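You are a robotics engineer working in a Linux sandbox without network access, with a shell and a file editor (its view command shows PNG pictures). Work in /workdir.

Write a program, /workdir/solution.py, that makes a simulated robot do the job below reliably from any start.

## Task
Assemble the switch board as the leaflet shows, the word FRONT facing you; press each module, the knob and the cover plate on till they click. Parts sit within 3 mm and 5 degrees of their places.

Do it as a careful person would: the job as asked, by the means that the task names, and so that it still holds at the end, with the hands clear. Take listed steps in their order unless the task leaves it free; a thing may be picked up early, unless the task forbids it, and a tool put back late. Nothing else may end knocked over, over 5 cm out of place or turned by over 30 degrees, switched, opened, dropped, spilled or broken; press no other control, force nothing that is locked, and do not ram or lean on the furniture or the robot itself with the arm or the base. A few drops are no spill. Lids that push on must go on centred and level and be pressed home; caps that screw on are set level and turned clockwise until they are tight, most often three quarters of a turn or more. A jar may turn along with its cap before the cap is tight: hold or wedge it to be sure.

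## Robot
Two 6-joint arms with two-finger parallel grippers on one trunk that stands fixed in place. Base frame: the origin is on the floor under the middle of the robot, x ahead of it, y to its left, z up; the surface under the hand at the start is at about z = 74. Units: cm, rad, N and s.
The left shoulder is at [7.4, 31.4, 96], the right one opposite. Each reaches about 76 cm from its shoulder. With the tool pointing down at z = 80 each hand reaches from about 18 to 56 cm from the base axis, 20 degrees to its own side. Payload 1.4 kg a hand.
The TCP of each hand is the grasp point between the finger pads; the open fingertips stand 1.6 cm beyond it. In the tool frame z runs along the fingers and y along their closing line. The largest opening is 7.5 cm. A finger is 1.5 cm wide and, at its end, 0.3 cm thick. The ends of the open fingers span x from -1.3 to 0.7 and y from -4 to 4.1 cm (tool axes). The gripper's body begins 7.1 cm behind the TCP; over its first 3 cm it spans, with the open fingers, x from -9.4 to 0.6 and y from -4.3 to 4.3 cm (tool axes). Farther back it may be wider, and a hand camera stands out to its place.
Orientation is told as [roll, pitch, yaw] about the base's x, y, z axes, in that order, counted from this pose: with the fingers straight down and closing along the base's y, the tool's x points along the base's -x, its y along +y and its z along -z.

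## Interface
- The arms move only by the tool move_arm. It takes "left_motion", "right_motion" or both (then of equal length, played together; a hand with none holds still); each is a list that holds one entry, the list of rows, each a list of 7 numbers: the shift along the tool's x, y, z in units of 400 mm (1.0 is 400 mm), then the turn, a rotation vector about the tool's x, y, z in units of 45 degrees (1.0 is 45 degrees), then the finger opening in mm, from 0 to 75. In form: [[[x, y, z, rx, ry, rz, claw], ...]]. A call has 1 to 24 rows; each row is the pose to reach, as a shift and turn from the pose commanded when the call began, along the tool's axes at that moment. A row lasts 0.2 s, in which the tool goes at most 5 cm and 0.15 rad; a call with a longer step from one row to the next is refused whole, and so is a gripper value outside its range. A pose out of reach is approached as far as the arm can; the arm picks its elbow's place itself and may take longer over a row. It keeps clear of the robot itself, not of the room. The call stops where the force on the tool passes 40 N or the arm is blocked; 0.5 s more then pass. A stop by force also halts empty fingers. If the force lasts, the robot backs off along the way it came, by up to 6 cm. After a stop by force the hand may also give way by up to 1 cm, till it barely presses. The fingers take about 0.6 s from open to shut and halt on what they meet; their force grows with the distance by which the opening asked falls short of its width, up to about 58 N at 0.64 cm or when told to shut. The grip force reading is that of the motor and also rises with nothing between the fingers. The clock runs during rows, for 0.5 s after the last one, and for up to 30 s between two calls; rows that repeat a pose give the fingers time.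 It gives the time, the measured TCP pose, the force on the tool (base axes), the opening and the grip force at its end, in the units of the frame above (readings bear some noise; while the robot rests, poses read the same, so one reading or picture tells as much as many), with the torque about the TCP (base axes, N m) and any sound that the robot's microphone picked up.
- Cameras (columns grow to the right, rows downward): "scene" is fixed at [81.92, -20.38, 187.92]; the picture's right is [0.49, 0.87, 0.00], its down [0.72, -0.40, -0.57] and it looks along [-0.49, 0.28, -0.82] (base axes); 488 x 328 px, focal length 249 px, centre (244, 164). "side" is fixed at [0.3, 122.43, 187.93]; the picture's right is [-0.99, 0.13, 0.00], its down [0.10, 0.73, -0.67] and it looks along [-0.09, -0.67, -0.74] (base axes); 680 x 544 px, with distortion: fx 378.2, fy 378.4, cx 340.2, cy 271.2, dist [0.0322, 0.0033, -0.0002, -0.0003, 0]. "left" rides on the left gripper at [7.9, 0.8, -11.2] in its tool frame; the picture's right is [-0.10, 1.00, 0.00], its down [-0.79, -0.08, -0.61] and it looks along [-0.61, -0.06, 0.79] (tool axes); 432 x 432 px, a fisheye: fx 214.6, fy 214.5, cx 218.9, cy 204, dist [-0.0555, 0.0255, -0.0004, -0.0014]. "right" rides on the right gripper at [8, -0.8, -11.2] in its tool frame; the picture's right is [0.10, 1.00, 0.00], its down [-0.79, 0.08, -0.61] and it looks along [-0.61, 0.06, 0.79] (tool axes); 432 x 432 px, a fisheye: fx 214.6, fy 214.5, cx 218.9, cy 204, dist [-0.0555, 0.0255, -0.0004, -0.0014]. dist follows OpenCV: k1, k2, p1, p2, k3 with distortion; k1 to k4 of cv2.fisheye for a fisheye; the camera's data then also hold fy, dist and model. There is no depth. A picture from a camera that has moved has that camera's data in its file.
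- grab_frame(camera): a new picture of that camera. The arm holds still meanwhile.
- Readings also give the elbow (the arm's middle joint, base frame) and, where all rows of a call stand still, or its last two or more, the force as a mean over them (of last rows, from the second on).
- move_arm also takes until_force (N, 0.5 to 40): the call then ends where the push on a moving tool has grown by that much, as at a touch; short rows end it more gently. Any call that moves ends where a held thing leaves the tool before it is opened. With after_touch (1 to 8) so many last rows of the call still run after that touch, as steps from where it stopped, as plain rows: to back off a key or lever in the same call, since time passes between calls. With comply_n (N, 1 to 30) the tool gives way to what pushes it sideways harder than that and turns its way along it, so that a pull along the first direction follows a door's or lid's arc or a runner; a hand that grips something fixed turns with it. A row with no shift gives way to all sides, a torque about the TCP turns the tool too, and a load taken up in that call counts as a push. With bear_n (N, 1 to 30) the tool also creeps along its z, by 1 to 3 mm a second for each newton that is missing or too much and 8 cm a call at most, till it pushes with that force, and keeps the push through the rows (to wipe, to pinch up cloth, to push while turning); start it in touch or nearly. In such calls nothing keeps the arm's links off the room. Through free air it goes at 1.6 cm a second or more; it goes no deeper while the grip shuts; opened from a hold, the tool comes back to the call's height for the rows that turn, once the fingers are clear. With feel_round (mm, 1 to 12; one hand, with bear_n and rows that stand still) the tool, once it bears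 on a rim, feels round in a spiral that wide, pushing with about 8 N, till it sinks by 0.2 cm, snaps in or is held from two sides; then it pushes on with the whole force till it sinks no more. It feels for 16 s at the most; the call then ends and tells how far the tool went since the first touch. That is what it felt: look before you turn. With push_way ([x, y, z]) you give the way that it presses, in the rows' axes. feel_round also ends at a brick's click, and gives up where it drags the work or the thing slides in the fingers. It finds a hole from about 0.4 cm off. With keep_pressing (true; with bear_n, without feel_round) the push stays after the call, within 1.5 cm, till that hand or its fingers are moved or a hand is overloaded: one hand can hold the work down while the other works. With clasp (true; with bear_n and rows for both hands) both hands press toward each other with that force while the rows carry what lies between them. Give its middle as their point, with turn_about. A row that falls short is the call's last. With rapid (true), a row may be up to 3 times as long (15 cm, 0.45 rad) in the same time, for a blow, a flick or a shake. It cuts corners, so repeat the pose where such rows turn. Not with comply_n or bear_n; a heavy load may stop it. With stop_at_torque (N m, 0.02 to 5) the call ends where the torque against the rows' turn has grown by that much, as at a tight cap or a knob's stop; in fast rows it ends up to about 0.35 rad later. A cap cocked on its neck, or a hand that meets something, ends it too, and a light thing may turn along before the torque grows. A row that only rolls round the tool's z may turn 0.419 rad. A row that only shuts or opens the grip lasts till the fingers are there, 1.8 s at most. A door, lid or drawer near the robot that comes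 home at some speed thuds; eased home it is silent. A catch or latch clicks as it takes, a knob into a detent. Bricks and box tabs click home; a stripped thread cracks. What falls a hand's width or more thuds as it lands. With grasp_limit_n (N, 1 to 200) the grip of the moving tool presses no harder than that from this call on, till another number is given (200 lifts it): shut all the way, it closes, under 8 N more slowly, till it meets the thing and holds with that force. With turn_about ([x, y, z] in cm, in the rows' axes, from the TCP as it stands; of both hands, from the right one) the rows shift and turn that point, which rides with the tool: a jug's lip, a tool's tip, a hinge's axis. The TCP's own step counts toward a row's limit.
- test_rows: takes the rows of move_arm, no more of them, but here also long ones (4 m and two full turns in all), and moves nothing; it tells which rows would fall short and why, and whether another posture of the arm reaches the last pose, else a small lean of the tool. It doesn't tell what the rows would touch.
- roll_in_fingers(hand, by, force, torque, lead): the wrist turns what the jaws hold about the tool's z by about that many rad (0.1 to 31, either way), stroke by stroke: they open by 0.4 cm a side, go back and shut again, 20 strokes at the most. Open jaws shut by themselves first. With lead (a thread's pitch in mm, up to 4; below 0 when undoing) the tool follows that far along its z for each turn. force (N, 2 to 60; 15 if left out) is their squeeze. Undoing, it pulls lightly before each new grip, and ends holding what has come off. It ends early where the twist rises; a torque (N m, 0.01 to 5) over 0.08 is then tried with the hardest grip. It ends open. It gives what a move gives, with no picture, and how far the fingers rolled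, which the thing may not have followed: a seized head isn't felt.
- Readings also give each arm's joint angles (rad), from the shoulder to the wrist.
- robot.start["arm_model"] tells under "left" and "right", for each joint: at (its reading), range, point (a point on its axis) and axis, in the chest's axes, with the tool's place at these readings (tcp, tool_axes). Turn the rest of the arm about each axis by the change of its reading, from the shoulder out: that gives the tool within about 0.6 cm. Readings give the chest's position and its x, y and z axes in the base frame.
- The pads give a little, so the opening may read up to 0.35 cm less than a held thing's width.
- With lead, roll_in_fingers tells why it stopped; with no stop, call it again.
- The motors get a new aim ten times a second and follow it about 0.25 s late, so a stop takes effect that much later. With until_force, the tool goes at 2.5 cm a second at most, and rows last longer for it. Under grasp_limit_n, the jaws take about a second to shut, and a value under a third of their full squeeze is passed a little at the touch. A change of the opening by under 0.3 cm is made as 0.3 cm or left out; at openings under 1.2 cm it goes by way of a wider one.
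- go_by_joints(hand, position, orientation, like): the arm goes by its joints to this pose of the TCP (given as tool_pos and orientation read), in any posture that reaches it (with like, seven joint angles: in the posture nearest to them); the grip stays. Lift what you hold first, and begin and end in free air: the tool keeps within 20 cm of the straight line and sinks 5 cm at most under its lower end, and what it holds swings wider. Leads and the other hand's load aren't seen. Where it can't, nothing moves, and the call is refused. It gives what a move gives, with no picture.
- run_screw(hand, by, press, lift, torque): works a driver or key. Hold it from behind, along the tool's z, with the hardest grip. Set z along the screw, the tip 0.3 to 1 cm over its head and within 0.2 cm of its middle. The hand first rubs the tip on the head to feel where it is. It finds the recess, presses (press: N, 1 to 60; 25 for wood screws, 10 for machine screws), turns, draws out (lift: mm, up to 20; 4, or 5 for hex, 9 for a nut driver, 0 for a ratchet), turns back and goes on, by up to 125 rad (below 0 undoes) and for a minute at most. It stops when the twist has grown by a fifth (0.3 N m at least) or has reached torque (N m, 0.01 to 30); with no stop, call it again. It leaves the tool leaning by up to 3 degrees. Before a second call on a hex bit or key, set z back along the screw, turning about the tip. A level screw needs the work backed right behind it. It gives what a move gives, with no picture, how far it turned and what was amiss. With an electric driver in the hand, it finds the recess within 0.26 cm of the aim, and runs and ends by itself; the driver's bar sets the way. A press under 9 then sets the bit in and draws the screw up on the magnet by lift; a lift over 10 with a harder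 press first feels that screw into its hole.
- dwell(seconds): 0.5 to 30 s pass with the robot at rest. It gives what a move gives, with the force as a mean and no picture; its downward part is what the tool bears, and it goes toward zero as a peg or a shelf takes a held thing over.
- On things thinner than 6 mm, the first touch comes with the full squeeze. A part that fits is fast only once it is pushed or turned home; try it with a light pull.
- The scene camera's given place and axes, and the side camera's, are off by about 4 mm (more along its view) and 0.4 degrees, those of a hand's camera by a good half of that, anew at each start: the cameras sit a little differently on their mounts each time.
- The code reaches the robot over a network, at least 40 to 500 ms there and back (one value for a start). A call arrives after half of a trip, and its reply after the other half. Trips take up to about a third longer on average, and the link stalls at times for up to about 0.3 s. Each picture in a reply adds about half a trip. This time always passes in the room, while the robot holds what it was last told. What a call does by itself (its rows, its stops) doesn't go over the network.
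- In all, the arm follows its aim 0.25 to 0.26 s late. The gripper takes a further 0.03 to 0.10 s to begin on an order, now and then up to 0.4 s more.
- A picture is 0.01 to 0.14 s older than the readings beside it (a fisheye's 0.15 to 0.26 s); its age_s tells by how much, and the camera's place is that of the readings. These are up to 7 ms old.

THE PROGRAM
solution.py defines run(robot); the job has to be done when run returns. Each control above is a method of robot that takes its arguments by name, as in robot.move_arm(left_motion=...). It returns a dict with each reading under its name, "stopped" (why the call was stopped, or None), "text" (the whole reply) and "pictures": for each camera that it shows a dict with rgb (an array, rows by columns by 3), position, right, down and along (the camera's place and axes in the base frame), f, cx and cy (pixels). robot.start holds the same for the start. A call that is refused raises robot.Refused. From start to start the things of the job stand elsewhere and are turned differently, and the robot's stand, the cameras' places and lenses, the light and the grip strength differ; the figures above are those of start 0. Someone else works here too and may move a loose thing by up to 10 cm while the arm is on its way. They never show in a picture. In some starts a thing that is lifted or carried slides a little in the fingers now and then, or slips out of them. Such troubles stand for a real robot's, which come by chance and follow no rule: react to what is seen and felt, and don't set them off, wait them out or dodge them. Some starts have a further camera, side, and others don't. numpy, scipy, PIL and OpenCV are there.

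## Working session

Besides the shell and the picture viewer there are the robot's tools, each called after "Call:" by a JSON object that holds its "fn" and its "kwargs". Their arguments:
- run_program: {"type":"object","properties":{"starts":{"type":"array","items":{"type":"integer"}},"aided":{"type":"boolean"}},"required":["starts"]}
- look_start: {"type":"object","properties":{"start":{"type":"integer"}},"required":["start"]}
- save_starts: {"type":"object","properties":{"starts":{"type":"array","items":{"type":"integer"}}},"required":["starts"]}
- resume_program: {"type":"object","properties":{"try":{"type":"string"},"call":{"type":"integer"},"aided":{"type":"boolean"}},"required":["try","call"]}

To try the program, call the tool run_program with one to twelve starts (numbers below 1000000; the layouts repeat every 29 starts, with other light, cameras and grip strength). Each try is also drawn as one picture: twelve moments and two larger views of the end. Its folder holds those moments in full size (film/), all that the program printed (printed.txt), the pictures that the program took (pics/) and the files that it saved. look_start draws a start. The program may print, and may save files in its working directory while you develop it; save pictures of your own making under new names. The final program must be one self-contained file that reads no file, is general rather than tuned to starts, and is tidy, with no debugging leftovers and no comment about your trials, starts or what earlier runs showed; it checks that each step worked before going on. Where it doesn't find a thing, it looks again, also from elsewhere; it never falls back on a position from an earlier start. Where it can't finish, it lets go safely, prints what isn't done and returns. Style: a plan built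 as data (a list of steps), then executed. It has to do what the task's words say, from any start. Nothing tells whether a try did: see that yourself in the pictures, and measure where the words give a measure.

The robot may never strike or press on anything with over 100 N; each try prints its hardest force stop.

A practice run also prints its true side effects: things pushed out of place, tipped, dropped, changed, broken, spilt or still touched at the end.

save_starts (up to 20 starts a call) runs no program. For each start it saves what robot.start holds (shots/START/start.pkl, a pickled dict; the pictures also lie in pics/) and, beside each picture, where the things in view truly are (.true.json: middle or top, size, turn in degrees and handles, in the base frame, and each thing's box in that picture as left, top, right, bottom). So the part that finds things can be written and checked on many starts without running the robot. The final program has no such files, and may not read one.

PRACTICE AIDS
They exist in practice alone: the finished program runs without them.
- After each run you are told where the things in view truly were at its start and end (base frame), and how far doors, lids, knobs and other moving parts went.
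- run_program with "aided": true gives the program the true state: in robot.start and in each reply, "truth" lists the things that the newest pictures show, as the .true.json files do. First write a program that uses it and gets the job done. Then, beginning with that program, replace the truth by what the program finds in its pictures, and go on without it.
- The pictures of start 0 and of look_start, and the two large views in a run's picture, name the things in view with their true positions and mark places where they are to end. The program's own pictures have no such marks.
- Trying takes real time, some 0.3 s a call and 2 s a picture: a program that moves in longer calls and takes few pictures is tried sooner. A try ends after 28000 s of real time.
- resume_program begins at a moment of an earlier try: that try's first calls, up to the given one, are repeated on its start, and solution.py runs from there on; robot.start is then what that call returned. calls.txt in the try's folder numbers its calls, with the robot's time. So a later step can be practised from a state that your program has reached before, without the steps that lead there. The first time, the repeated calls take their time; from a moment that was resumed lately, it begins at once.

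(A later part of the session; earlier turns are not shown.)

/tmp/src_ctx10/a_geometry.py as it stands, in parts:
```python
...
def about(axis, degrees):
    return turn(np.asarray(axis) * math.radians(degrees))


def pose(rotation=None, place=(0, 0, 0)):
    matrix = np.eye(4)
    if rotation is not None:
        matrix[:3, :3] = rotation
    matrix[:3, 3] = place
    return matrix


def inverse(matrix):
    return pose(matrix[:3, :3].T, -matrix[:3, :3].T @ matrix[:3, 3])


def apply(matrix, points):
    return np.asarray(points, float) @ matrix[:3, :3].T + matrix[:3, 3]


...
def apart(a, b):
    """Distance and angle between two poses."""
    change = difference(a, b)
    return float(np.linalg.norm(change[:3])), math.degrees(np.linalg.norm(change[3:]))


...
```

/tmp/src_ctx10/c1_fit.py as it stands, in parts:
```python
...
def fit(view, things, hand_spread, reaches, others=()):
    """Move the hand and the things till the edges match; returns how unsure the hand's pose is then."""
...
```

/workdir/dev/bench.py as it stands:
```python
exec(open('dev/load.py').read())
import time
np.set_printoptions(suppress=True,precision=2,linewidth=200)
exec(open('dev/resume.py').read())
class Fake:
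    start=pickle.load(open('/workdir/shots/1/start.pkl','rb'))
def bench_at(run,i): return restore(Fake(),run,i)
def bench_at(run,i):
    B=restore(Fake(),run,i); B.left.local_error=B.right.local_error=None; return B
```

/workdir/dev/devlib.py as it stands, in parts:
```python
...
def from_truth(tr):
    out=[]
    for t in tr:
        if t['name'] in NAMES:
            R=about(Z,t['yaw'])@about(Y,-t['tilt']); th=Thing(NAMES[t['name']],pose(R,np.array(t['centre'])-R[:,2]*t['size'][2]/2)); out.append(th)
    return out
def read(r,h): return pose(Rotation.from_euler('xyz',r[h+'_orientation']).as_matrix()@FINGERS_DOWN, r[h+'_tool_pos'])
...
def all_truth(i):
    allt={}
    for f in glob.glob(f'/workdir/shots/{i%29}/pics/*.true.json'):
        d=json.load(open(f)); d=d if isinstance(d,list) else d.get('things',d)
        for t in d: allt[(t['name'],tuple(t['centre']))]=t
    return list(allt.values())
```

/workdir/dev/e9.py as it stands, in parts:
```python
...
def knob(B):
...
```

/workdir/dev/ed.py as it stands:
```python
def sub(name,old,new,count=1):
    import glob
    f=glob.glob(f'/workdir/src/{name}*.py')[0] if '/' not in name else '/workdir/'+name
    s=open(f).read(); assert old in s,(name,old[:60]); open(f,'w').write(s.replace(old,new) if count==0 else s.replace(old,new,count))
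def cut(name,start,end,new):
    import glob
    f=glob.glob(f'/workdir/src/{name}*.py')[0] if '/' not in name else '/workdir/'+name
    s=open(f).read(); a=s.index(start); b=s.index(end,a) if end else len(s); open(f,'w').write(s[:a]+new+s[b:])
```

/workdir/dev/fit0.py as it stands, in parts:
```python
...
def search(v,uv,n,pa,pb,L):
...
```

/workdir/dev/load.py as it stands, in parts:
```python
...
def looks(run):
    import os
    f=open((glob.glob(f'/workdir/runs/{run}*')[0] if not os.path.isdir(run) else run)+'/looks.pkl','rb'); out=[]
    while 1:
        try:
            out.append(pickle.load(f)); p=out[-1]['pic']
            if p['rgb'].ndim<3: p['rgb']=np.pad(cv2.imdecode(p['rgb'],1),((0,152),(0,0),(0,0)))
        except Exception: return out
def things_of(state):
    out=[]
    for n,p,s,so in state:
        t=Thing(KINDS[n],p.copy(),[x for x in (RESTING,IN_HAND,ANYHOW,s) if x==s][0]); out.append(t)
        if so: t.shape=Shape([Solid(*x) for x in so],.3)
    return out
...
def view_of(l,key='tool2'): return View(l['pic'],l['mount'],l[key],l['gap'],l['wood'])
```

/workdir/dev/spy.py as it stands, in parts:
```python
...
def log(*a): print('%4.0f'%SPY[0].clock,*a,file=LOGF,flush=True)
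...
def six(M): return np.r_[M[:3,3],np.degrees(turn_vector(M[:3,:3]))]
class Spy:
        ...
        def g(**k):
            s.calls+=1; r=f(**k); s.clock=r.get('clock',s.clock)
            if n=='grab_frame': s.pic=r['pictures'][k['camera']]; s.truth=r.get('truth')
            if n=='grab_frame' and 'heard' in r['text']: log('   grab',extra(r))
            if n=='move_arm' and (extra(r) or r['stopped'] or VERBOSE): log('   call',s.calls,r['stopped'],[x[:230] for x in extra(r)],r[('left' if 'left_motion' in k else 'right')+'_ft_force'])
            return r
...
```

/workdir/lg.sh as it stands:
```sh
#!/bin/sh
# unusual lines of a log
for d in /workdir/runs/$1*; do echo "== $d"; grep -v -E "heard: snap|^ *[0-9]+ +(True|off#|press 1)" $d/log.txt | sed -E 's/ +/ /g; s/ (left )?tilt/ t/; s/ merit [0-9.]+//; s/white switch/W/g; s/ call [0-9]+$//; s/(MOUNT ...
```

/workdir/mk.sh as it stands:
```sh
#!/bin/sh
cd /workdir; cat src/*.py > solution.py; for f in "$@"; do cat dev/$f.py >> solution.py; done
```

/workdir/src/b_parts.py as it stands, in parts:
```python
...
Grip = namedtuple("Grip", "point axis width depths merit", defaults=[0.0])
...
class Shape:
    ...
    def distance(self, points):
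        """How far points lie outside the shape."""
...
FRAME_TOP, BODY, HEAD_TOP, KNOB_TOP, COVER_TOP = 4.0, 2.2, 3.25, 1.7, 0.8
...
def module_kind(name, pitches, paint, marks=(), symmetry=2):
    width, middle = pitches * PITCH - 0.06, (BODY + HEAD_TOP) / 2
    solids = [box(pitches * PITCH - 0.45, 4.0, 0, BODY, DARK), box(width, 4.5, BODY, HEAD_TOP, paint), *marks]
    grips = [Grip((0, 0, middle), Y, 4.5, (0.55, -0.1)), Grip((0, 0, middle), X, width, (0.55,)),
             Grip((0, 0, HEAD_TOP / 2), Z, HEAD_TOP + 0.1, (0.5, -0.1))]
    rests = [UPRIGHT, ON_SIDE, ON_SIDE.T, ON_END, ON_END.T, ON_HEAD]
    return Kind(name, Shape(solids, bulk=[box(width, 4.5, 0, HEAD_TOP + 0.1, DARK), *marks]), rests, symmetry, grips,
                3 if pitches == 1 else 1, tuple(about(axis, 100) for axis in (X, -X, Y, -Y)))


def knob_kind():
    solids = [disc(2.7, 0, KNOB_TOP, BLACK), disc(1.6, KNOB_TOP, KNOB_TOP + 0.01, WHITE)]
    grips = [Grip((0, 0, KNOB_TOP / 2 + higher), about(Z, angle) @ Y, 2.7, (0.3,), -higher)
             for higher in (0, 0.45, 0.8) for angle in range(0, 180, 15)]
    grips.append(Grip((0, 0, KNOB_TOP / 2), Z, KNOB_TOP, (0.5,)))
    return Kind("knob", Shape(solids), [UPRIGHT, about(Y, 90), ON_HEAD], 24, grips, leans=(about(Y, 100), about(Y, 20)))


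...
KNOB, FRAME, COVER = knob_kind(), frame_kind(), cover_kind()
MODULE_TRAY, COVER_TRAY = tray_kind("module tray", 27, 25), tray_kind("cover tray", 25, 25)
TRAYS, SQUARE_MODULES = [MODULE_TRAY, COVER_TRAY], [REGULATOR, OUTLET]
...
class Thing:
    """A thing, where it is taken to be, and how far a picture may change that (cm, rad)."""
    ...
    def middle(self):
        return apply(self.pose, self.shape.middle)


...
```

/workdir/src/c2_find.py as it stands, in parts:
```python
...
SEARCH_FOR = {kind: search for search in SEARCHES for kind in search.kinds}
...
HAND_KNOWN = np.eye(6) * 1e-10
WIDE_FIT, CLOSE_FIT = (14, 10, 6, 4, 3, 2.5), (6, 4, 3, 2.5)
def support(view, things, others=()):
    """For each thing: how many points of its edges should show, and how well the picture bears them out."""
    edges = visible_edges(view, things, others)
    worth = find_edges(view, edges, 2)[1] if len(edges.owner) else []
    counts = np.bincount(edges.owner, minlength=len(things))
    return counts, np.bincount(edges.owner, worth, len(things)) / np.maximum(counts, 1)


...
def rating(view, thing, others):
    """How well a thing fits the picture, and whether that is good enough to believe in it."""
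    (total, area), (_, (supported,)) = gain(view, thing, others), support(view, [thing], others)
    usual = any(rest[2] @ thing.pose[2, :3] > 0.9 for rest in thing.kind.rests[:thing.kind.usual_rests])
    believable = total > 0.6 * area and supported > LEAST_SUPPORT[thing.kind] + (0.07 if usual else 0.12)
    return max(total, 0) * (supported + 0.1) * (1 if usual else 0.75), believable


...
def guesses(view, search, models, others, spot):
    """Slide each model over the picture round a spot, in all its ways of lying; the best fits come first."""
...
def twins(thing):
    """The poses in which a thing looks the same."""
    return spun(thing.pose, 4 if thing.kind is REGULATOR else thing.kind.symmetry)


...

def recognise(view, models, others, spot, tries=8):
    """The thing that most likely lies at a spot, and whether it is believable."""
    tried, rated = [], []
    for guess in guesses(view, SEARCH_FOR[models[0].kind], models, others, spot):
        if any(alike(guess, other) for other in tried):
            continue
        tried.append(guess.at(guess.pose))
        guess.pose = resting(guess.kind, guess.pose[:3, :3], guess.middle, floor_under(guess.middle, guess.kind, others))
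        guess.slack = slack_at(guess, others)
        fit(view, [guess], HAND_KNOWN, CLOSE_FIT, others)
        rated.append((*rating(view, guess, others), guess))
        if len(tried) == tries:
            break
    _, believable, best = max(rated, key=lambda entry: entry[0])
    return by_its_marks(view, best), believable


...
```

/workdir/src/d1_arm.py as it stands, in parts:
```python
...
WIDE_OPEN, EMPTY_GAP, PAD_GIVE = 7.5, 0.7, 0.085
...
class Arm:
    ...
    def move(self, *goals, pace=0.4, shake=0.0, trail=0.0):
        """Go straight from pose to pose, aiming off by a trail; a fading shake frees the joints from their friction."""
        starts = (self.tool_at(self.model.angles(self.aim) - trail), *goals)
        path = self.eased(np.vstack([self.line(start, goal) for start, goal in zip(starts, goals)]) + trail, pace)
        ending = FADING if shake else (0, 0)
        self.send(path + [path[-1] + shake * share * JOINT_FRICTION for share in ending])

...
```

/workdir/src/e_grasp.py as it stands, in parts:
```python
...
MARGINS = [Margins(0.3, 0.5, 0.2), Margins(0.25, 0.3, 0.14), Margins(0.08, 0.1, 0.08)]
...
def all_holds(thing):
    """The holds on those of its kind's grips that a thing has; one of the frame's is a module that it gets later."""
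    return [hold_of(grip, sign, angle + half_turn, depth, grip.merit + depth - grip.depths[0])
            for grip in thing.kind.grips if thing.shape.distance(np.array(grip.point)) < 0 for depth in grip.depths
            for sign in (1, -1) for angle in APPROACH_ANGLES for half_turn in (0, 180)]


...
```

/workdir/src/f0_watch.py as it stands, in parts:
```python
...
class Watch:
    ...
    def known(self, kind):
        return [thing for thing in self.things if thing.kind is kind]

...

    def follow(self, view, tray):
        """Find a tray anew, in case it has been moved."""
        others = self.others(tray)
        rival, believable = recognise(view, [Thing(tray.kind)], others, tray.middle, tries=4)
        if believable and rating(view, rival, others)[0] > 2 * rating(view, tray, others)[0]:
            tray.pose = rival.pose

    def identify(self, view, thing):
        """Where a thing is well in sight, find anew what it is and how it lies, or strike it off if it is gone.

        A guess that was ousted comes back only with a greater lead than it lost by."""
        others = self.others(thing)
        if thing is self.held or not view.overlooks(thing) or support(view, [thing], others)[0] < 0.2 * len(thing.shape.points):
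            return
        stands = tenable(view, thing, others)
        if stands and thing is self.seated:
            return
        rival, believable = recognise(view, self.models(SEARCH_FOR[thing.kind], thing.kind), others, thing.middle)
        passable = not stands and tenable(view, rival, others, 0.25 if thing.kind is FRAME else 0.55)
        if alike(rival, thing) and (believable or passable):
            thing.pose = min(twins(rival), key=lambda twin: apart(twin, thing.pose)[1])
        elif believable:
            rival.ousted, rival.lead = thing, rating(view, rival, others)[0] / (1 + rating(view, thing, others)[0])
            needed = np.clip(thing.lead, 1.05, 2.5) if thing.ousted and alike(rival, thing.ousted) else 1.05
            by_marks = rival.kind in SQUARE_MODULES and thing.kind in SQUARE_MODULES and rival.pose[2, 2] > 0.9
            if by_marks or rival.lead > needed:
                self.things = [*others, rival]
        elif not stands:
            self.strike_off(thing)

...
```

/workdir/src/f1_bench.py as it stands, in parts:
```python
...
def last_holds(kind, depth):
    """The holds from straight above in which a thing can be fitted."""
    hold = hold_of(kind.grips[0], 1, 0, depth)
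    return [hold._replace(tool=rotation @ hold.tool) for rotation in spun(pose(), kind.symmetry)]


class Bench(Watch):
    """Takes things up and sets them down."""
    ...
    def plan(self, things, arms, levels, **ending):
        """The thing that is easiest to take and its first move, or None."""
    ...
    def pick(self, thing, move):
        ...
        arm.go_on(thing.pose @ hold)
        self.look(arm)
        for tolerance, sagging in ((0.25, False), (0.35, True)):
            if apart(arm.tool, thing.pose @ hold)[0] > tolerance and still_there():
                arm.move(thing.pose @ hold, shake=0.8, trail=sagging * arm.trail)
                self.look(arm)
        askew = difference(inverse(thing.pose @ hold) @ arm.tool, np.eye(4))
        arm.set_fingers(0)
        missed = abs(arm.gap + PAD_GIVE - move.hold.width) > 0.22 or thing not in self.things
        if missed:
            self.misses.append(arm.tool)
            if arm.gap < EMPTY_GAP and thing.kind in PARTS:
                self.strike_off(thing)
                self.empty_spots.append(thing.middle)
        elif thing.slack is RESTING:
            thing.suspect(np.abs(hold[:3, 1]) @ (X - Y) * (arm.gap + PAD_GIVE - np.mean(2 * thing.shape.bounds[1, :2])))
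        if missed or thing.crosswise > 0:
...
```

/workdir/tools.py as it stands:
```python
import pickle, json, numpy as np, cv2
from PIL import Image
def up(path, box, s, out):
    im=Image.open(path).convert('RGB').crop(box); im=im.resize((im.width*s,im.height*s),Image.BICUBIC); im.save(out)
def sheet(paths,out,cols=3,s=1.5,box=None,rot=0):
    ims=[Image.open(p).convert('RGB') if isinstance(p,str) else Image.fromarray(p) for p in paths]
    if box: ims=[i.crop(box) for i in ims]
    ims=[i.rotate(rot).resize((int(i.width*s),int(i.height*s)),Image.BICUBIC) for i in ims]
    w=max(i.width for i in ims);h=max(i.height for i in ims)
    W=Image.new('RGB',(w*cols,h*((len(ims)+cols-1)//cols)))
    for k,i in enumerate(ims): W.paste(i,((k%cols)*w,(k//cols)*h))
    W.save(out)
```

View /workdir/v/a.png

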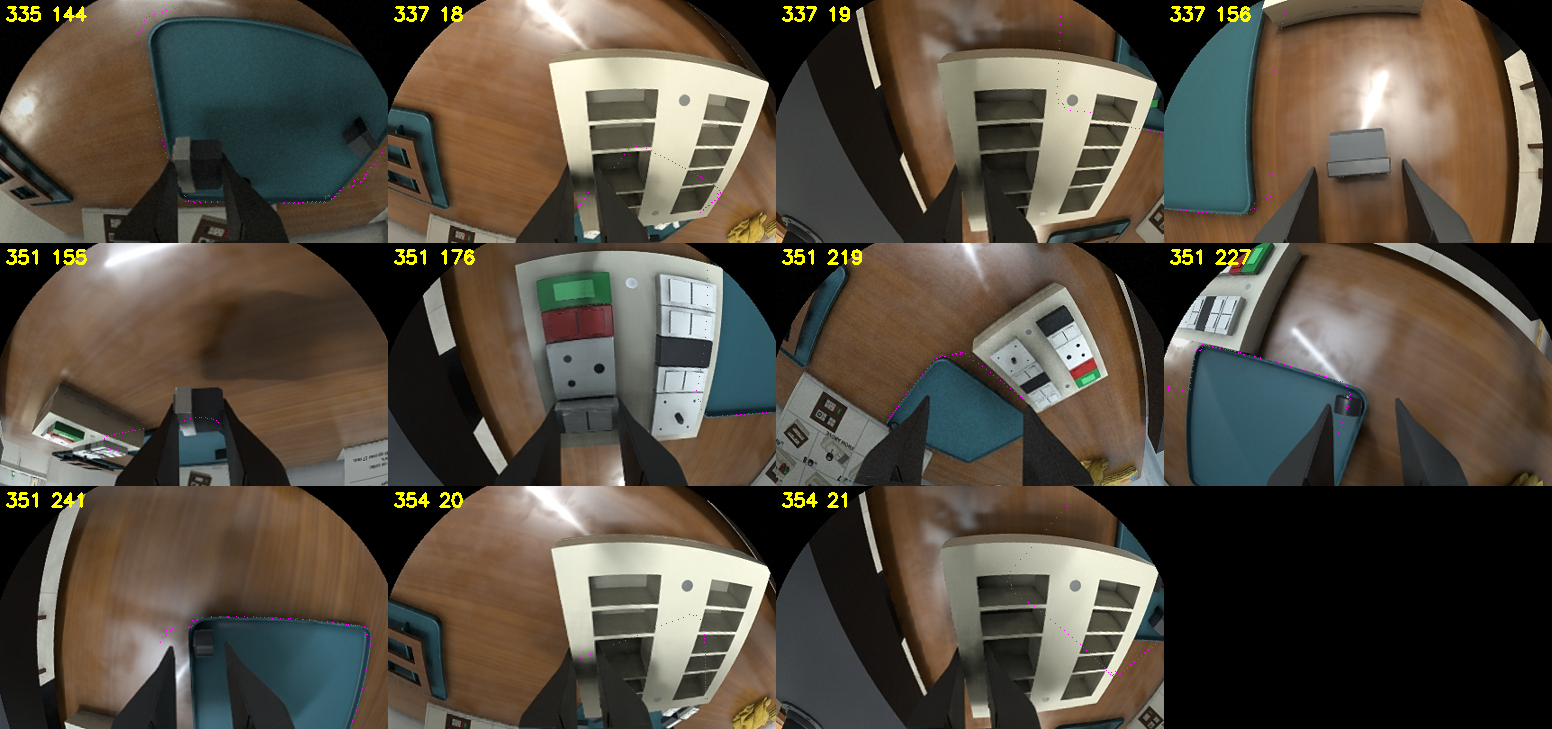

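```bash
cd /workdir; sed -n 1,29p src/c0_view.py; cat dev/ed.py; grep -h "pick? knob" -A3 runs/0[56]*/log.txt | grep -E "pick\? knob|True|False" | sed -E 's/ +/ /g; s/merit [0-9.]+//; s/#.*//' | paste - - | grep -v last | cut -c1-150 | head -70
```

```text
# ---------------------------------------------------------------- pictures

FINGER = [(-0.7, 1.6, 0.3), (-2.1, 0.1, 0.8), (-3.5, -1.4, 1.35), (-5.3, -3.4, 2.6), (-9.6, -5.0, 3.0), (-9.6, -8, 3.0)]
FINGER_FRONT, FINGERTIP, PADS = 0.65, 1.6, (0, 0, 1.1)
GRIPPER_ROW, SIGHT = 268, 47.0
OVEREXPOSED, FRAME_HUE = 238, (-0.285, 0.238)

# For each paint: the share, mean and spread of its tones in light, shade and gloss, measured from the table's tone.
PAINT_TONES = {
    WHITE: [(0.76, (-0.31, 0.30, 0.65), (0.03, 0.035, 0.28)), (0.18, (-0.32, 0.29, 0.05), (0.035, 0.03, 0.26)),
            (0.06, (-0.2, 0.19, -0.1), (0.07, 0.06, 0.4))],
    RED: [(0.74, (0.78, 0.23, -0.46), (0.12, 0.05, 0.38)), (0.26, (0.48, 0.30, -0.31), (0.18, 0.05, 0.5))],
    GREEN: [(0.9, (-1.15, -0.20, -0.15), (0.15, 0.07, 0.4)), (0.1, (-0.66, 0.10, 0.5), (0.16, 0.12, 0.35))],
    BLACK: [(0.5, (-0.32, 0.35, -0.52), (0.03, 0.033, 0.38)), (0.22, (-0.54, 0.39, -1.45), (0.15, 0.05, 0.33)),
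            (0.2, (-0.13, 0.18, -1.2), (0.09, 0.07, 0.38)), (0.08, (-0.315, 0.335, 0.35), (0.02, 0.025, 0.35))],
    DARK: [(0.58, (-0.33, 0.36, -0.16), (0.03, 0.033, 0.32)), (0.24, (-0.41, 0.37, -1.15), (0.08, 0.05, 0.35)),
           (0.18, (-0.17, 0.23, -0.95), (0.07, 0.06, 0.3))],
    CREAM: [(0.92, (-0.28, 0.23, 0.76), (0.025, 0.033, 0.18)), (0.08, (-0.27, 0.19, 0.35), (0.03, 0.03, 0.2))],
    SHADE: [(0.75, (-0.24, 0.16, -0.22), (0.04, 0.04, 0.28)), (0.1, (-0.23, 0.13, -0.6), (0.05, 0.04, 0.32)),
            (0.15, (-0.11, 0.07, -0.22), (0.03, 0.03, 0.25))],
    TEAL: [(0.62, (-0.71, 0.40, -0.32), (0.06, 0.03, 0.25)), (0.26, (-0.54, 0.38, 0.01), (0.06, 0.03, 0.24)),
           (0.12, (-0.65, 0.37, -0.9), (0.12, 0.05, 0.28))],
    BROWN: [(0.8, (0.0, 0.01, -0.33), (0.04, 0.055, 0.22)), (0.2, (-0.12, 0.18, 0.1), (0.07, 0.07, 0.3))],
    WOOD: [(0.7, (0.02, -0.03, -0.12), (0.04, 0.07, 0.25)), (0.14, (-0.09, 0.16, 0.25), (0.04, 0.04, 0.18)),
           (0.1, (-0.20, 0.27, 0.63), (0.04, 0.04, 0.2)), (0.06, (0.03, -0.03, -0.7), (0.045, 0.06, 0.28))],
}


def sub(name,old,new,count=1):
    import glob
    f=glob.glob(f'/workdir/src/{name}*.py')[0] if '/' not in name else '/workdir/'+name
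    s=open(f).read(); assert old in s,(name,old[:60]); open(f,'w').write(s.replace(old,new) if count==0 else s.replace(old,new,count))
def cut(name,start,end,new):
    import glob
    f=glob.glob(f'/workdir/src/{name}*.py')[0] if '/' not in name else '/workdir/'+name
    s=open(f).read(); a=s.index(start); b=s.index(end,a) if end else len(s); open(f,'w').write(s[:a]+new+s[b:])
1319 pick? knob [62.8 15.1 75.2] up [ 0. -0. 1.] left tilt -30 w 2.7 open 4.9  [31.9 30. ] 	1340 True 2.57 [-0.35 0.02 -0.18 -0.02 -1.54 -0. ]
1387 off	 0 pick? knob [63.1 11.6 75.2] up [ 0. -0. 1.] left tilt -40 w 2.7 open 4.9  [32.42 29.42] 
 864 pick? knob [33.6 30. 75.5] up [-1. -0. 0.3] left tilt 20 w 2.7 open 4.9  [32.62 29.75] 	 866 False [2.58, 4.89] 
 866 pick? knob [33.3 29.9 75.3] up [-1. -0. 0.] left tilt 25 w 2.7 open 4.9  [32.72 30.25] 	 869 False [2.58, 4.89] 
 869 pick? knob [33.3 29.8 75.3] up [-1. -0. -0.] left tilt -35 w 2.7 open 4.9  [32.86 29.71] 	 873 False [2.58, 4.89] 
 873 pick? knob [33.6 30. 75.3] up [-1. 0. -0.] left tilt 25 w 2.7 open 4.9  [33.07 30.25] 	 878 False [2.58, 4.89] 
 878 pick? knob [33.3 29.9 75.3] up [-1. -0. -0.] left tilt -35 w 2.7 open 4.9  [32.86 29.71] 	 883 False [2.58, 4.89] 
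 883 pick? knob [33.6 30. 75.3] up [-1. 0. -0.] left tilt 25 w 2.7 open 4.9  [33.02 30.25] 	 888 False [2.58, 4.89] 
 888 pick? knob [33.4 29.9 75.3] up [-1. -0. -0.] left tilt -35 w 2.7 open 4.9  [32.92 29.71] 	 892 False [2.58, 4.89] 
 892 pick? knob [33.7 30. 75.3] up [-1. 0. -0.] left tilt 25 w 2.7 open 4.9  [33.05 30.25] 	 897 False [2.58, 4.89] 
 900 pick? knob [33.4 29.9 75.3] up [-1. -0. -0.] left tilt -35 w 2.7 open 4.9  [32.88 29.71] 	 904 False [2.58, 4.89] 
 904 pick? knob [33.6 30. 75.3] up [-1. 0. -0.] left tilt 25 w 2.7 open 4.9  [33.03 30.25] 	 909 False [2.58, 4.89] 
 909 pick? knob [33.3 29.9 75.3] up [-1. -0. -0.] left tilt -35 w 2.7 open 4.9  [32.91 29.71] 	 914 False [2.58, 4.89] 
 914 pick? knob [33.6 30. 75.3] up [-1. 0. -0.] left tilt 25 w 2.7 open 4.9  [33.03 30.25] 	 918 False [2.58, 4.89] 
 918 pick? knob [33.4 29.9 75.3] up [-1. -0. -0.] left tilt -35 w 2.7 open 4.9  [32.88 29.71] 	 923 False [2.58, 4.89] 
 923 pick? knob [33.6 30. 75.3] up [-1. 0. -0.] left tilt 25 w 2.7 open 4.9  [33.04 30.25] 	 928 False [2.58, 4.89] 
 928 pick? knob [33.3 29.9 75.3] up [-1. -0. -0.] left tilt -35 w 2.7 open 4.9  [32.86 29.71] 	 933 False [2.58, 4.89] 
 933 pick? knob [33.6 30. 75.3] up [-1. 0. -0.] left tilt 25 w 2.7 open 4.9  [33.01 30.25] 	 937 False [2.58, 4.89] 
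 940 pick? knob [33.4 29.8 75.3] up [-1. -0. -0.] left tilt -35 w 2.7 open 4.9  [32.85 29.71] 	 945 False [2.58, 4.89] 
 945 pick? knob [33.6 29.9 75.3] up [-1. 0. -0.] left tilt 25 w 2.7 open 4.9  [33.03 30.25] 	 949 False [2.58, 4.89] 
 949 pick? knob [33.6 29.7 75.3] up [-1. 0. -0.] left tilt -35 w 2.7 open 4.9  [32.84 29.71] 	 954 False [2.58, 4.89] 
 0 pick? knob [63.1 11.6 75.2] up [ 0. -0. 1.] left tilt -40 w 2.7 open 4.9  [32.42 29.42] 	 863 pick? knob [32.9 30.5 75.5] up [-1. 0. 0.3] left tilt
 866 False [2.58, 4.89] 	 866 pick? knob [32.7 30.3 75.3] up [-1. 0. 0.] left tilt 25 w 2.7 open 4.9  [32.4 30.25] 
 868 False [2.58, 4.89] 	 868 pick? knob [32.5 30.5 75.3] up [-1. -0. -0.] left tilt -35 w 2.7 open 4.9  [32.51 29.71] 
 873 False [2.58, 4.89] 	 873 pick? knob [32.8 30.6 75.3] up [-1. 0. -0.] left tilt 25 w 2.7 open 4.9  [32.71 30.25] 
1119 True 2.56 [ 0.05 -0. 0.03 0.03 -1.13 0. ]	1136 off
 956 pick? knob [62.5 17.3 75.2] up [ 0. -0. 1.] left tilt -30 w 2.7 open 4.9  [32.47 30. ] 	 973 True 2.57 [-0.01 0.01 0.11 -0. 0.08 -0. ]
1022 off	 603 pick? knob [61.3 7.4 75.2] up [ 0. -0. 1.] left tilt -40 w 2.7 open 3.3  [48. 43.] 
 637 True 2.57 [-0.05 -0.01 -0.06 -0.03 -2.42 0.03]	 666 True 3.2 [ 0.02 -0.03 0.1 0.14 0.43 0.5 ]
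1203 off	 873 pick? knob [62.1 14. 75.2] up [ 0. -0. 1.] left tilt -30 w 2.7 open 4.9  [32.55 30. ] 
 931 True 2.59 [ 0.12 -0. -0.21 0.02 -1.04 0. ]	 948 off
 931 pick? knob [61.6 14.9 75.2] up [ 0. -0. 1.] left tilt -30 w 2.7 open 4.9  [31.85 30. ] 	 950 True 2.44 [-0.12 0.02 0.04 0.07 -0.32 -0.05]
 998 off	1144 pick? knob [62.2 17.3 75.1] up [ 0. -0. 1.] left tilt -30 w 2.7 open 4.9  [32.65 30. ] 
1194 True 2.57 [ 0.04 0. 0.11 0.07 -1.06 0. ]	1209 off
 935 pick? knob [61.2 -1.2 75.2] up [ 0. -0. 1.] left tilt -40 w 2.7 open 3.6  [31.7 30. ] 	 951 True 2.54 [ 0.15 0.05 -0.44 0.05 -2.9 -0.05]
1002 off	 868 pick? knob [61.7 12.2 75.2] up [ 0. -0. 1.] left tilt -30 w 2.7 open 4.9  [32.28 30. ] 
 915 True 2.56 [ 0. -0.01 0.11 -0.04 2.71 0. ]	 936 off
 966 pick? knob [39.5 10.9 75.4] up [-1. -0. -0.] left tilt 15 w 2.7 open 3.3  [32.51 29.26] 	1011 False [0.0, 3.3] 
1011 pick? knob [39.3 11. 75.4] up [-1. -0. -0.] left tilt 5 w 2.7 open 3.3  [32.36 29.26] 	1058 False [0.0, 3.28] 
1058 pick? knob [39.2 10.9 75.4] up [-1. -0. -0.] left tilt 5 w 2.7 open 3.3  [32.48 29.26] 	1106 False [0.0, 3.28] 
1106 pick? knob [39.3 10.7 75.4] up [-1. -0. -0.] left tilt 5 w 2.7 open 3.3  [32.62 29.26] 	1153 False [0.0, 3.29] 
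1153 pick? knob [39.2 10.8 75.4] up [-1. 0. -0.] left tilt 5 w 2.7 open 3.3  [32.4 29.26] 	1200 False [0.0, 3.29] 
1200 pick? knob [39.1 11.3 75.4] up [-1. 0. -0.] left tilt 5 w 2.7 open 3.3  [32.37 29.26] 	1247 False [0.0, 3.28] 
1247 pick? knob [39.1 11.9 75.4] up [-1. 0. -0.] left tilt 5 w 2.7 open 3.3  [32.43 29.26] 	1279 False [0.0, 3.28] 
1279 pick? knob [39. 11.5 74.9] up [0. 0. 1.] left tilt 10 w 2.7 open 3.3  [32.07 30. ] 	1326 False [0.0, 3.29] 
1330 pick? knob [39.5 10.6 75.4] up [-1. 0. 0.] left tilt 15 w 2.7 open 3.6  [31.89 29.14] 	1352 False [0.0, 3.6] 
1352 pick? knob [39.3 10.9 75.4] up [-1. 0. 0.] left tilt 15 w 2.7 open 3.3  [31.97 29.14] 	1388 False [0.0, 3.3] 
1388 pick? knob [39.3 11.1 75.4] up [-1. -0. 0.] left tilt 5 w 2.7 open 3.3  [31.95 29.14] 	1426 False [0.0, 3.3] 
1426 pick? knob [39.1 10.8 75.4] up [-1. -0. 0.] left tilt 15 w 2.7 open 3.3 merit -0.9 [31.86 30.25] 	1473 False [0.0, 3.3] 
1473 pick? knob [39.3 10.8 75.4] up [-1. -0. 0.] left tilt 15 w 2.7 open 3.3  [31.93 29.14] 	1512 False [0.0, 3.3] 
1512 pick? knob [39.3 10.9 75.4] up [-1. -0. 0.] left tilt 15 w 2.7 open 3.3 merit -0.5 [31.91 29.14] 	1548 False [0.0, 3.3] 
1548 pick? knob [39.3 11. 75.4] up [-1. -0. 0.] left tilt 5 w 2.7 open 3.3 merit -2.1 [31.93 29.14] 	1585 False [0.0, 3.3] 
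1585 pick? knob [39.1 10.9 75.4] up [-1. -0. 0.] left tilt 15 w 2.7 open 3.3 merit -8.8 [31.88 30.25] 	1629 False [0.0, 3.3] 
1631 pick? knob [39.4 10.7 75.4] up [-1. -0. 0.] left tilt 5 w 2.7 open 3.3 merit -5.8 [31.93 29.14] 	1670 False [0.0, 3.3] 
1670 pick? knob [39.1 10.7 75.4] up [-1. -0. 0.] left tilt 15 w 2.7 open 3.3 merit -12.6 [31.89 30.25] 	1713 False [0.0, 3.3] 
1713 pick? knob [39.3 11.1 75.4] up [-1. -0. 0.] left tilt 5 w 2.7 open 3.3 merit -9.8 [31.97 29.14] 	1752 False [0.0, 3.3] 
1752 pick? knob [39.1 11.4 75.4] up [-1. -0. 0.] left tilt 15 w 2.7 open 3.3 merit -16.7 [31.85 30.25] 	1796 False [0.0, 3.3] 
1796 pick? knob [39.4 11. 75.4] up [-1. -0. 0.] left tilt 5 w 2.7 open 3.3 merit -13.8 [31.99 29.14] 	1835 False [0.0, 3.3] 
1835 pick? knob [39.1 10.8 75.4] up [-1. -0. 0.] left tilt 15 w 2.7 open 3.3 merit -20.7 [31.86 30.25] 	1879 False [0.0, 3.3] 
1879 pick? knob [39.3 11.3 75.4] up [-1. -0. 0.] left tilt 5 w 2.7 open 3.3 merit -17.7 [31.96 29.14] 	1922 False [0.0, 3.3] 
1922 pick? knob [39.2 11.7 75.4] up [-1. -0. 0.] left tilt 15 w 2.7 open 3.6 merit -20.5 [31.99 29.14] 	1964 False [0.0, 3.6] 
1967 pick? knob [39.4 12. 75.4] up [-1. -0. 0.] left tilt 15 w 2.7 open 3.6 merit -22.1 [31.94 29.14] 	1994 False [0.0, 3.6] 
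1994 pick? knob [39.3 11.7 75.4] up [-1. 0. 0.] left tilt 5 w 2.7 open 3.3 merit -23.7 [31.92 29.14] 	2037 False [0.0, 3.3] 
2037 pick? knob [39.1 11.8 75.4] up [-1. 0. 0.] left tilt 15 w 2.7 open 3.3 merit -30.6 [31.85 30.25] 	2081 False [0.0, 3.3] 
2081 pick? knob [39.3 11.8 75.4] up [-1. 0. 0.] left tilt 5 w 2.7 open 3.3 merit -27.7 [31.93 29.14] 	2125 False [0.0, 3.3] 
2125 pick? knob [39.1 11.6 75.4] up [-1. 0. 0.] left tilt 15 w 2.7 open 3.3 merit -30.6 [32.01 29.14] 	2168 False [0.0, 3.3] 
2168 pick? knob [39.1 11.7 75.4] up [-1. -0. 0.] left tilt 15 w 2.7 open 3.3 merit -36.7 [31.82 30.25] 	2211 False [0.0, 3.3] 
2211 pick? knob [39.3 11.9 75.4] up [-1. -0. 0.] left tilt 15 w 2.7 open 3.6 merit -34.0 [31.92 29.14] 	2239 False [0.0, 3.6] 
2239 pick? knob [39.3 11.6 75.4] up [-1. 0. 0.] left tilt 15 w 2.7 open 3.6 merit -35.9 [31.95 29.14] 	2271 False [0.0, 3.6] 
2274 pick? knob [39.4 11.5 75.4] up [-1. 0. 0.] left tilt 15 w 2.7 open 3.6 merit -38.0 [31.93 29.14] 	2302 False [0.0, 3.6] 
```

```bash
cd /workdir; cp -r src /tmp/src_ctx11; cat > /tmp/e.py <<'E'
exec(open('/workdir/dev/ed.py').read())
cut('f0','    def follow(','    def identify(','''    def follow(self, view, tray):
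        """Where enough of a tray's rim is in sight, find it anew, in case it has been moved."""
        others = self.others(tray)
        if support(view, [tray], others)[0] < 30:
            return
        rival = next(guess for guess in guesses(view, SEARCH_FOR[tray.kind], [Thing(tray.kind)], others, tray.middle)
                     if any(apart(twin, tray.pose)[1] < 40 for twin in twins(guess)))
        fit(view, [rival], HAND_KNOWN, CLOSE_FIT, others)
        merit, believable = rating(view, rival, others)
        if believable and merit > 2 * rating(view, tray, others)[0]:
            tray.pose = rival.pose

''')
sub('c2','def recognise(view, models, others, spot, tries=8):','def recognise(view, models, others, spot):')
sub('c2','if len(tried) == tries:','if len(tried) == 8:')
sub('f1','missed = abs(arm.gap + PAD_GIVE - move.hold.width) > 0.22 or thing not in self.things','missed = not -0.22 < arm.gap + PAD_GIVE - move.hold.width < 0.15 or thing not in self.things')
sub('b_','Z, HEAD_TOP + 0.1, (0.5, -0.1))]','Z, HEAD_TOP + 0.18, (0.5, -0.1))]')
E
python3 /tmp/e.py; ls shots | tr '\n' ' '; cat dev/devlib.py | head -40
cat > /tmp/t.py <<'E'
exec(open('dev/bench.py').read())
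for run,idx in (('061_start335',[144]),('061_start337',[18,156]),('062_start351',[155,219,227]),('062_start354',[20])):
    Ls=looks(run)
    for i in idx:
        l=Ls[i]; v=view_of(l); B=Bench(Fake(),[]); B.things=things_of(l['after']); t=B.known(MODULE_TRAY)[0]
        t.pose=[p for n,p,_,_ in l['before'] if n=='module tray'][0].copy(); a=six(t.pose)[[0,1,5]]; B.follow(v,t); print(run,i,a,six(t.pose)[[0,1,5]])
E
python3 /tmp/t.py
```

```text
0 1 10 11 12 13 14 15 16 17 18 19 2 20 21 22 23 24 25 26 27 28 3 4 5 6 7 8 9 import pickle,sys,time,json,glob
np.set_printoptions(suppress=True,precision=2,linewidth=200)
NAMES={'switch board frame':FRAME,'white switch module':WHITE_SWITCH,'black blank module':BLANK,'fan regulator module':REGULATOR,'green pilot light module':PILOT_LIGHT,'red switch module':RED_SWITCH,'three-pin outlet module':OUTLET,'round fan knob':KNOB,'brown cover plate':COVER,'module tray':MODULE_TRAY,'cover tray':COVER_TRAY}
def from_truth(tr):
    out=[]
    for t in tr:
        if t['name'] in NAMES:
            R=about(Z,t['yaw'])@about(Y,-t['tilt']); th=Thing(NAMES[t['name']],pose(R,np.array(t['centre'])-R[:,2]*t['size'][2]/2)); out.append(th)
    return out
def read(r,h): return pose(Rotation.from_euler('xyz',r[h+'_orientation']).as_matrix()@FINGERS_DOWN, r[h+'_tool_pos'])
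def draw(v,things,s=3,box=(0,0,432,280),mask=True):
    im=cv2.resize(v.rgb,None,fx=s,fy=s,interpolation=cv2.INTER_CUBIC)
    if mask: cv2.drawContours(im,cv2.findContours(cv2.resize(v.free.astype(np.uint8),None,fx=s,fy=s),cv2.RETR_LIST,cv2.CHAIN_APPROX_NONE)[0],-1,(0,255,255),1)
    if things:
        for p in visible_edges(v,things).pixels: cv2.circle(im,tuple(np.rint((p+.5)*s-.5).astype(int)),1 if s>2 else 0,(255,0,255),-1)
    return im[int(box[1]*s):int(box[3]*s),int(box[0]*s):int(box[2]*s)]
def all_truth(i):
    allt={}
    for f in glob.glob(f'/workdir/shots/{i%29}/pics/*.true.json'):
        d=json.load(open(f)); d=d if isinstance(d,list) else d.get('things',d)
        for t in d: allt[(t['name'],tuple(t['centre']))]=t
    return list(allt.values())
061_start335 144 [57.91 21.69 90.47] [60.75 19.77 80.25]
061_start337 18 [53.33 21.72 89.97] [53.33 21.72 89.97]
061_start337 156 [51.43 21.2  -1.13] [53.77 22.55 -0.25]
062_start351 155 [52.53 11.42 89.7 ] [52.53 11.42 89.7 ]
062_start351 219 [54.25 10.67  3.53] [56.08  9.75  6.84]
062_start351 227 [55.33 10.53 95.45] [46.83 18.79 95.19]
062_start354 20 [53.33 16.83 89.54] [53.33 16.83 89.54]
```

```bash
cd /workdir; cat > /tmp/t.py <<'E'
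exec(open('dev/bench.py').read())
Ls=looks('061_start335')
for i in list(range(138,148))+[170,len(Ls)-30]:
    l=Ls[i]; s={n:p for n,p,_,_ in l['after']}
    print(i,l['side'],'%.0f'%l['clock'],'tool',l['tool2'][:3,3].round(1),'gap',l['gap'],six(s['module tray'])[[0,1,5]].round(1))
print([ (t.kind.name,six(t.pose)[[0,1,5]]) for t in from_truth(all_truth(335)) if t.kind in TRAYS][:2])
for k in range(29):
    th=[]
    for t in from_truth(all_truth(k)):
        if t.kind in (KNOB,MODULE_TRAY,COVER_TRAY,COVER) and not any(o.kind is t.kind for o in th): th.append(t)
    B=Bench(Fake(),[]); B.things=th+[Thing(FRAME,pose(about(Z,-90),(30,7,74)))]
    kn=B.known(KNOB)[0]; r=B.plan([kn],[B.left,B.right],MARGINS,last_holds=last_holds(KNOB,0.3))
    if not r: print(k,'none'); continue
    mv=r[1]; T=kn.pose@mv.hold.tool
    loc=apply(inverse(B.known(MODULE_TRAY)[0].pose),kn.middle)
    if mv.hold.merit<0 or (13.15-abs(loc[0]))<3.2 or 12.15-abs(loc[1])<3.2: print(k,kn.middle,'rim',13.15-abs(loc[0]),12.15-abs(loc[1]),mv.arm.side,'tilt %.0f'%math.degrees(math.asin(T[2,0])),mv.hold.merit,mv.opening,mv.target is None)
E
python3 /tmp/t.py; ./lg.sh 061_start335 '.' 170 | awk '$1>=740 && $1<=900' | head
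```

```text
138 left 811 tool [27.3  6.7 82.5] gap 4.41 [58.4 21.6 90.2]
139 left 819 tool [27.4  6.9 80. ] gap 4.41 [58.4 21.6 90.2]
140 left 841 tool [26.7  7.2 84.6] gap 1.63 [58.2 21.6 90.2]
141 left 850 tool [56.1 10.9 82.5] gap 5.55 [58.1 21.7 90. ]
142 left 852 tool [56.2 10.9 80.6] gap 5.55 [58.  21.7 90.5]
143 left 855 tool [56.  10.9 76.9] gap 5.55 [57.9 21.7 90.5]
144 left 860 tool [56.1 10.9 81.5] gap 3.46 [60.8 19.7 80.4]
145 left 866 tool [33.3 30.  80.1] gap 3.46 [60.8 19.8 79.1]
146 left 875 tool [33.2 30.  81.5] gap 5.55 [60.8 19.9 79.3]
147 left 880 tool [56.4 25.9 96.9] gap 7.49 [60.9 20.1 79.2]
170 left 1010 tool [33.5 31.5 79.4] gap 6.73 [60.8 20.1 78.5]
185 left 1082 tool [27.2  0.1 83.2] gap 4.41 [60.8 20.2 79.2]
[]
0 [59.5  20.3  75.21] rim 1.6500000000000004 5.4499999999999975 left tilt -40 -0.45 4.9 False
 746 False [5.7, 1.63] 
 746 pick? outlet [64.7 23.4 76. ] up [-0. 0. 1.] t -30 w 4.5 open 6.7 [34. 30.] #126
 775 pick? outlet [34. 29.9 75.6] up [-0. 0. 1.] t 0 w 4.5 open 6.7 last #132
 841 MOUNT outlet  [ 31.23 6.66 -91.64] #140
 841 pick? W [56.7 10.8 75.5] up [-1. -0. 0.1] t -20 w 3.35 open 5.6 [34. 31.62] #141
 860 look#144 hand 0.0 0.1 -blank[55. 30.] -knob[66. 17.] +blank[59. 29.]
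 880 look#147 hand 0.4 0.3 +knob[68. 14.]
 880 pick? W [34.3 30.1 75. ] up [-1. 0. 0.1] t 30 w 4.5 open 6.7 [34. 30.] #148Traceback (most recent call last):
  File "/tmp/t.py", line 15, in <module>
    loc=apply(inverse(B.known(MODULE_TRAY)[0].pose),kn.middle)
                      ~~~~~~~~~~~~~~~~~~~~^^^
IndexError: list index out of range
```

```bash
cd /workdir; cat > /tmp/t.py <<'E'
exec(open('dev/bench.py').read())
import re,os
for d in sorted(glob.glob('/workdir/runs/06[012]*')+glob.glob('/workdir/runs/059*')):
    m=re.search(r'pick\? knob.*#(\d+) call',open(d+'/log.txt').read())
    if not m: continue
    i=int(m[1])-1; name=os.path.basename(d)
    B=bench_at(name,i)
    if name.endswith('351'): B.known(MODULE_TRAY)[0].pose=pose(about(Z,90),(52.8,11.6,74))
    if not B.known(KNOB): continue
    kn=B.known(KNOB)[0]; loc=apply(inverse(B.known(MODULE_TRAY)[0].pose),kn.middle)
    if 13.15-abs(loc[0])>3.6 and 12.15-abs(loc[1])>3.6: continue
    r=B.plan([kn],[B.left,B.right],MARGINS,last_holds=last_holds(KNOB,0.3))
    if not r: print(name,'none'); continue
    mv=r[1]; T=kn.pose@mv.hold.tool
    print(name,int(name[-3:])%29,kn.middle.round(1),'rim %.1f %.1f'%(13.15-abs(loc[0]),12.15-abs(loc[1])),mv.arm.side,'tilt %.0f'%math.degrees(math.asin(T[2,0])),'%.2f'%mv.hold.merit,mv.opening,mv.target is None,T[:2,1].round(1),flush=True)
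E
time python3 /tmp/t.py
```

```text
059_start322 3 [62.  -1.7 75.2] rim 1.9 2.7 left tilt -40 -0.45 3.3000000000000003 False [0.5 0.9]
059_start323 4 [61.1 15.8 75.2] rim 3.6 3.5 left tilt -20 -0.45 4.9 False [0.3 1. ]
059_start324 5 [58.1  1.1 75.2] rim 2.6 6.8 left tilt -40 -0.45 4.9 False [0.9 0.5]
059_start325 6 [57.3 31.7 74.8] rim -2.4 8.5 left tilt 0 0.00 4.9 True [-1.  -0.3]
059_start326 7 [62.4  6.7 75.2] rim 3.9 2.8 left tilt -40 -0.45 4.9 False [0.5 0.9]
059_start329 10 [60.3 11.7 75.1] rim 3.5 5.3 left tilt -30 -0.45 4.9 False [0.3 1. ]
059_start331 12 [63.2 14.8 75.2] rim 6.2 2.2 left tilt -30 -0.45 4.9 False [0. 1.]
059_start333 14 [61.9 14.6 75.2] rim 0.8 3.5 left tilt -40 -0.80 4.9 False [1.  0.3]
060_start327 8 [62.1 10.  75.2] rim 6.6 3.0 left tilt -30 -0.45 4.9 False [0.3 1. ]
060_start333 14 [61.9 14.5 75.2] rim 0.7 3.4 left tilt -30 -0.80 4.9 False [-0.3  1. ]
061_start337 18 [62.6 11.4 75.2] rim 3.3 3.2 left tilt -30 -0.45 4.9 False [0.7 0.7]
061_start338 19 [64.2 10.6 75.2] rim 1.7 5.8 left tilt -40 -0.80 4.1 False [0.7 0.7]
061_start340 21 [62.2 17.4 75.2] rim 5.5 3.1 left tilt -30 -0.45 4.9 False [-0.3  1. ]
061_start341 22 [63.6  4.4 75.2] rim 1.9 1.0 left tilt -40 -0.80 3.3000000000000003 False [0.5 0.9]
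061_start342 23 [62.4 13.5 75.2] rim 3.4 3.2 left tilt -30 -0.45 4.9 False [0.3 1. ]
061_start344 25 [61.9 15.2 75.2] rim 6.2 3.6 left tilt -30 -0.45 4.9 False [-0.2  1. ]
061_start362 14 [62.3 14.7 75.2] rim 1.2 3.4 left tilt -40 -0.80 4.9 False [1.  0.3]
062_start346 27 [61.5 -1.1 75.2] rim 1.6 1.7 left tilt -40 -0.80 3.3000000000000003 False [0.7 0.7]
062_start348 0 [59.7 20.  75.2] rim 1.5 5.5 left tilt -40 -0.45 4.9 False [1.  0.3]
062_start349 1 [63.1 13.1 75.2] rim 4.9 2.1 left tilt -30 -0.45 4.9 False [0.3 1. ]
062_start350 2 [63.5  4.7 75.2] rim 1.6 1.3 left tilt -40 -0.80 3.6 False [0.7 0.7]
062_start351 3 [61.4  0.3 75.2] rim 1.9 3.6 left tilt -40 -0.80 4.1 False [0.7 0.7]
062_start352 4 [60.9 15.9 75.2] rim 4.0 3.5 left tilt -20 -0.45 4.9 False [0.3 1. ]
062_start353 5 [58.2  1.1 75.2] rim 2.6 6.4 left tilt -40 -0.45 4.9 False [0.9 0.5]
062_start354 6 [57.1 31.7 74.8] rim -2.7 8.5 left tilt 0 0.00 4.9 True [-1.  -0.3]
062_start355 7 [61.8  6.6 75.2] rim 3.8 3.5 left tilt -40 -0.45 4.9 False [0. 1.]
real	0m39.225s
user	0m38.204s
sys	0m0.718s
```

```bash
cd /workdir; cat > /tmp/e.py <<'E'
exec(open('/workdir/dev/ed.py').read())
sub('b_','''    grips = [Grip((0, 0, KNOB_TOP / 2 + higher), about(Z, angle) @ Y, 2.7, (0.3,), -higher)
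             for higher in (0, 0.45, 0.8) for angle in range(0, 180, 15)]
''','''    grips = [Grip((0, 0, height), about(Z, angle) @ Y, 2.7, (depth,), merit)
             for height, depth, merit in ((KNOB_TOP / 2, 0.3, 0), (1.6, 0.7, -0.45), (1.95, 0.7, -0.8))
             for angle in range(0, 180, 15)]
''')
sub('e_','thing.shape.distance(np.array(grip.point)) < 0 for','thing.shape.distance(np.array(grip.point)) < 0.4 for')
E
python3 /tmp/e.py; python3 /tmp/t.py | cut -c1-110; ./mk.sh spy; python3 -c "
exec(open('dev/load.py').read())
print(len(all_holds(Thing(FRAME))), len(FRAME.grips), [FRAME.shape.distance(np.array(g.point,float)) for g in FRAME.grips])"
```

```text
059_start322 3 [62.  -1.7 75.2] rim 1.9 2.7 right tilt -40 -0.45 4.9 False [-0.9  0.5]
059_start323 4 [61.1 15.8 75.2] rim 3.6 3.5 left tilt -20 -0.45 4.9 False [0.3 1. ]
059_start324 5 [58.1  1.1 75.2] rim 2.6 6.8 left tilt -40 -0.45 4.9 False [0.9 0.5]
059_start325 6 [57.3 31.7 74.8] rim -2.4 8.5 left tilt 0 0.00 4.9 True [-1.  -0.3]
059_start326 7 [62.4  6.7 75.2] rim 3.9 2.8 left tilt -40 -0.45 4.9 False [0.3 1. ]
059_start329 10 [60.3 11.7 75.1] rim 3.5 5.3 left tilt -30 -0.45 4.9 False [0.3 1. ]
059_start331 12 [63.2 14.8 75.2] rim 6.2 2.2 left tilt -30 -0.45 4.9 False [0. 1.]
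059_start333 14 [61.9 14.6 75.2] rim 0.8 3.5 left tilt 30 -0.80 4.9 False [-1.  -0.3]
060_start327 8 [62.1 10.  75.2] rim 6.6 3.0 left tilt -30 -0.45 4.9 False [0.3 1. ]
060_start333 14 [61.9 14.5 75.2] rim 0.7 3.4 left tilt -30 -0.45 4.9 False [-0.  1.]
061_start337 18 [62.6 11.4 75.2] rim 3.3 3.2 left tilt -30 -0.45 4.9 False [0.7 0.7]
061_start338 19 [64.2 10.6 75.2] rim 1.7 5.8 left tilt -40 -0.80 3.6 False [0.7 0.7]
061_start340 21 [62.2 17.4 75.2] rim 5.5 3.1 left tilt -30 -0.45 4.9 False [-0.3  1. ]
061_start341 22 [63.6  4.4 75.2] rim 1.9 1.0 left tilt -40 -0.80 4.9 False [0.3 1. ]
061_start342 23 [62.4 13.5 75.2] rim 3.4 3.2 left tilt -30 -0.45 4.9 False [0.3 1. ]
061_start344 25 [61.9 15.2 75.2] rim 6.2 3.6 left tilt -30 -0.45 4.9 False [0. 1.]
061_start362 14 [62.3 14.7 75.2] rim 1.2 3.4 left tilt -40 -0.80 4.9 False [1.  0.3]
062_start346 27 [61.5 -1.1 75.2] rim 1.6 1.7 right tilt -40 -0.80 4.9 False [-0.7  0.7]
062_start348 0 [59.7 20.  75.2] rim 1.5 5.5 left tilt -40 -0.45 4.9 False [1.  0.3]
062_start349 1 [63.1 13.1 75.2] rim 4.9 2.1 left tilt -30 -0.45 4.9 False [0.3 1. ]
062_start350 none
062_start351 3 [61.4  0.3 75.2] rim 1.9 3.6 left tilt -40 -0.80 3.6 False [0.7 0.7]
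062_start352 4 [60.9 15.9 75.2] rim 4.0 3.5 left tilt -20 -0.45 4.9 False [0.3 1. ]
062_start353 5 [58.2  1.1 75.2] rim 2.6 6.4 left tilt -40 -0.45 4.9 False [0.9 0.5]
062_start354 6 [57.1 31.7 74.8] rim -2.7 8.5 left tilt 0 0.00 4.9 True [-1.  -0.3]
062_start355 7 [61.8  6.6 75.2] rim 3.8 3.5 left tilt -40 -0.45 4.9 False [0.3 1. ]
408 7 [np.float64(-0.7999999999999998), np.float64(-0.7999999999999998), np.float64(2.06), np.float64(-0.7999999999999998), np.float64(-0.7999999999999998), np.float64(-0.7999999999999998), np.float64(-0.7999999999999998)]
```

```bash
cd /workdir; cat > /tmp/e.py <<'E'
exec(open('/workdir/dev/ed.py').read())
sub('b_','(1.95, 0.7, -0.8))','(1.95, 0.7, -0.8), (2.1, 0.7, -1.4))')
sub('e_','< 0.4 for','< 0.5 for')
E
python3 /tmp/e.py; time python3 /tmp/t.py | cut -c1-110 | grep -E "none|-0.80|-1.40|right"; ./mk.sh spy
```

```text
059_start322 3 [62.  -1.7 75.2] rim 1.9 2.7 left tilt -55 -1.40 4.9 False [0.5 0.9]
059_start333 14 [61.9 14.6 75.2] rim 0.8 3.5 left tilt -40 -1.40 4.1 False [1.  0.3]
060_start333 14 [61.9 14.5 75.2] rim 0.7 3.4 left tilt -30 -1.40 4.9 False [-0.  1.]
061_start338 19 [64.2 10.6 75.2] rim 1.7 5.8 left tilt -40 -0.80 3.6 False [0.7 0.7]
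061_start341 22 [63.6  4.4 75.2] rim 1.9 1.0 left tilt -40 -0.80 4.9 False [0.3 1. ]
061_start362 14 [62.3 14.7 75.2] rim 1.2 3.4 left tilt -40 -0.80 4.9 False [1.  0.3]
062_start346 27 [61.5 -1.1 75.2] rim 1.6 1.7 right tilt -40 -0.80 4.9 False [-0.7  0.7]
062_start350 2 [63.5  4.7 75.2] rim 1.6 1.3 left tilt -40 -1.40 4.9 False [0.5 0.9]
062_start351 3 [61.4  0.3 75.2] rim 1.9 3.6 left tilt -40 -0.80 3.6 False [0.7 0.7]
real	0m50.216s
user	0m49.845s
sys	0m0.496s
```

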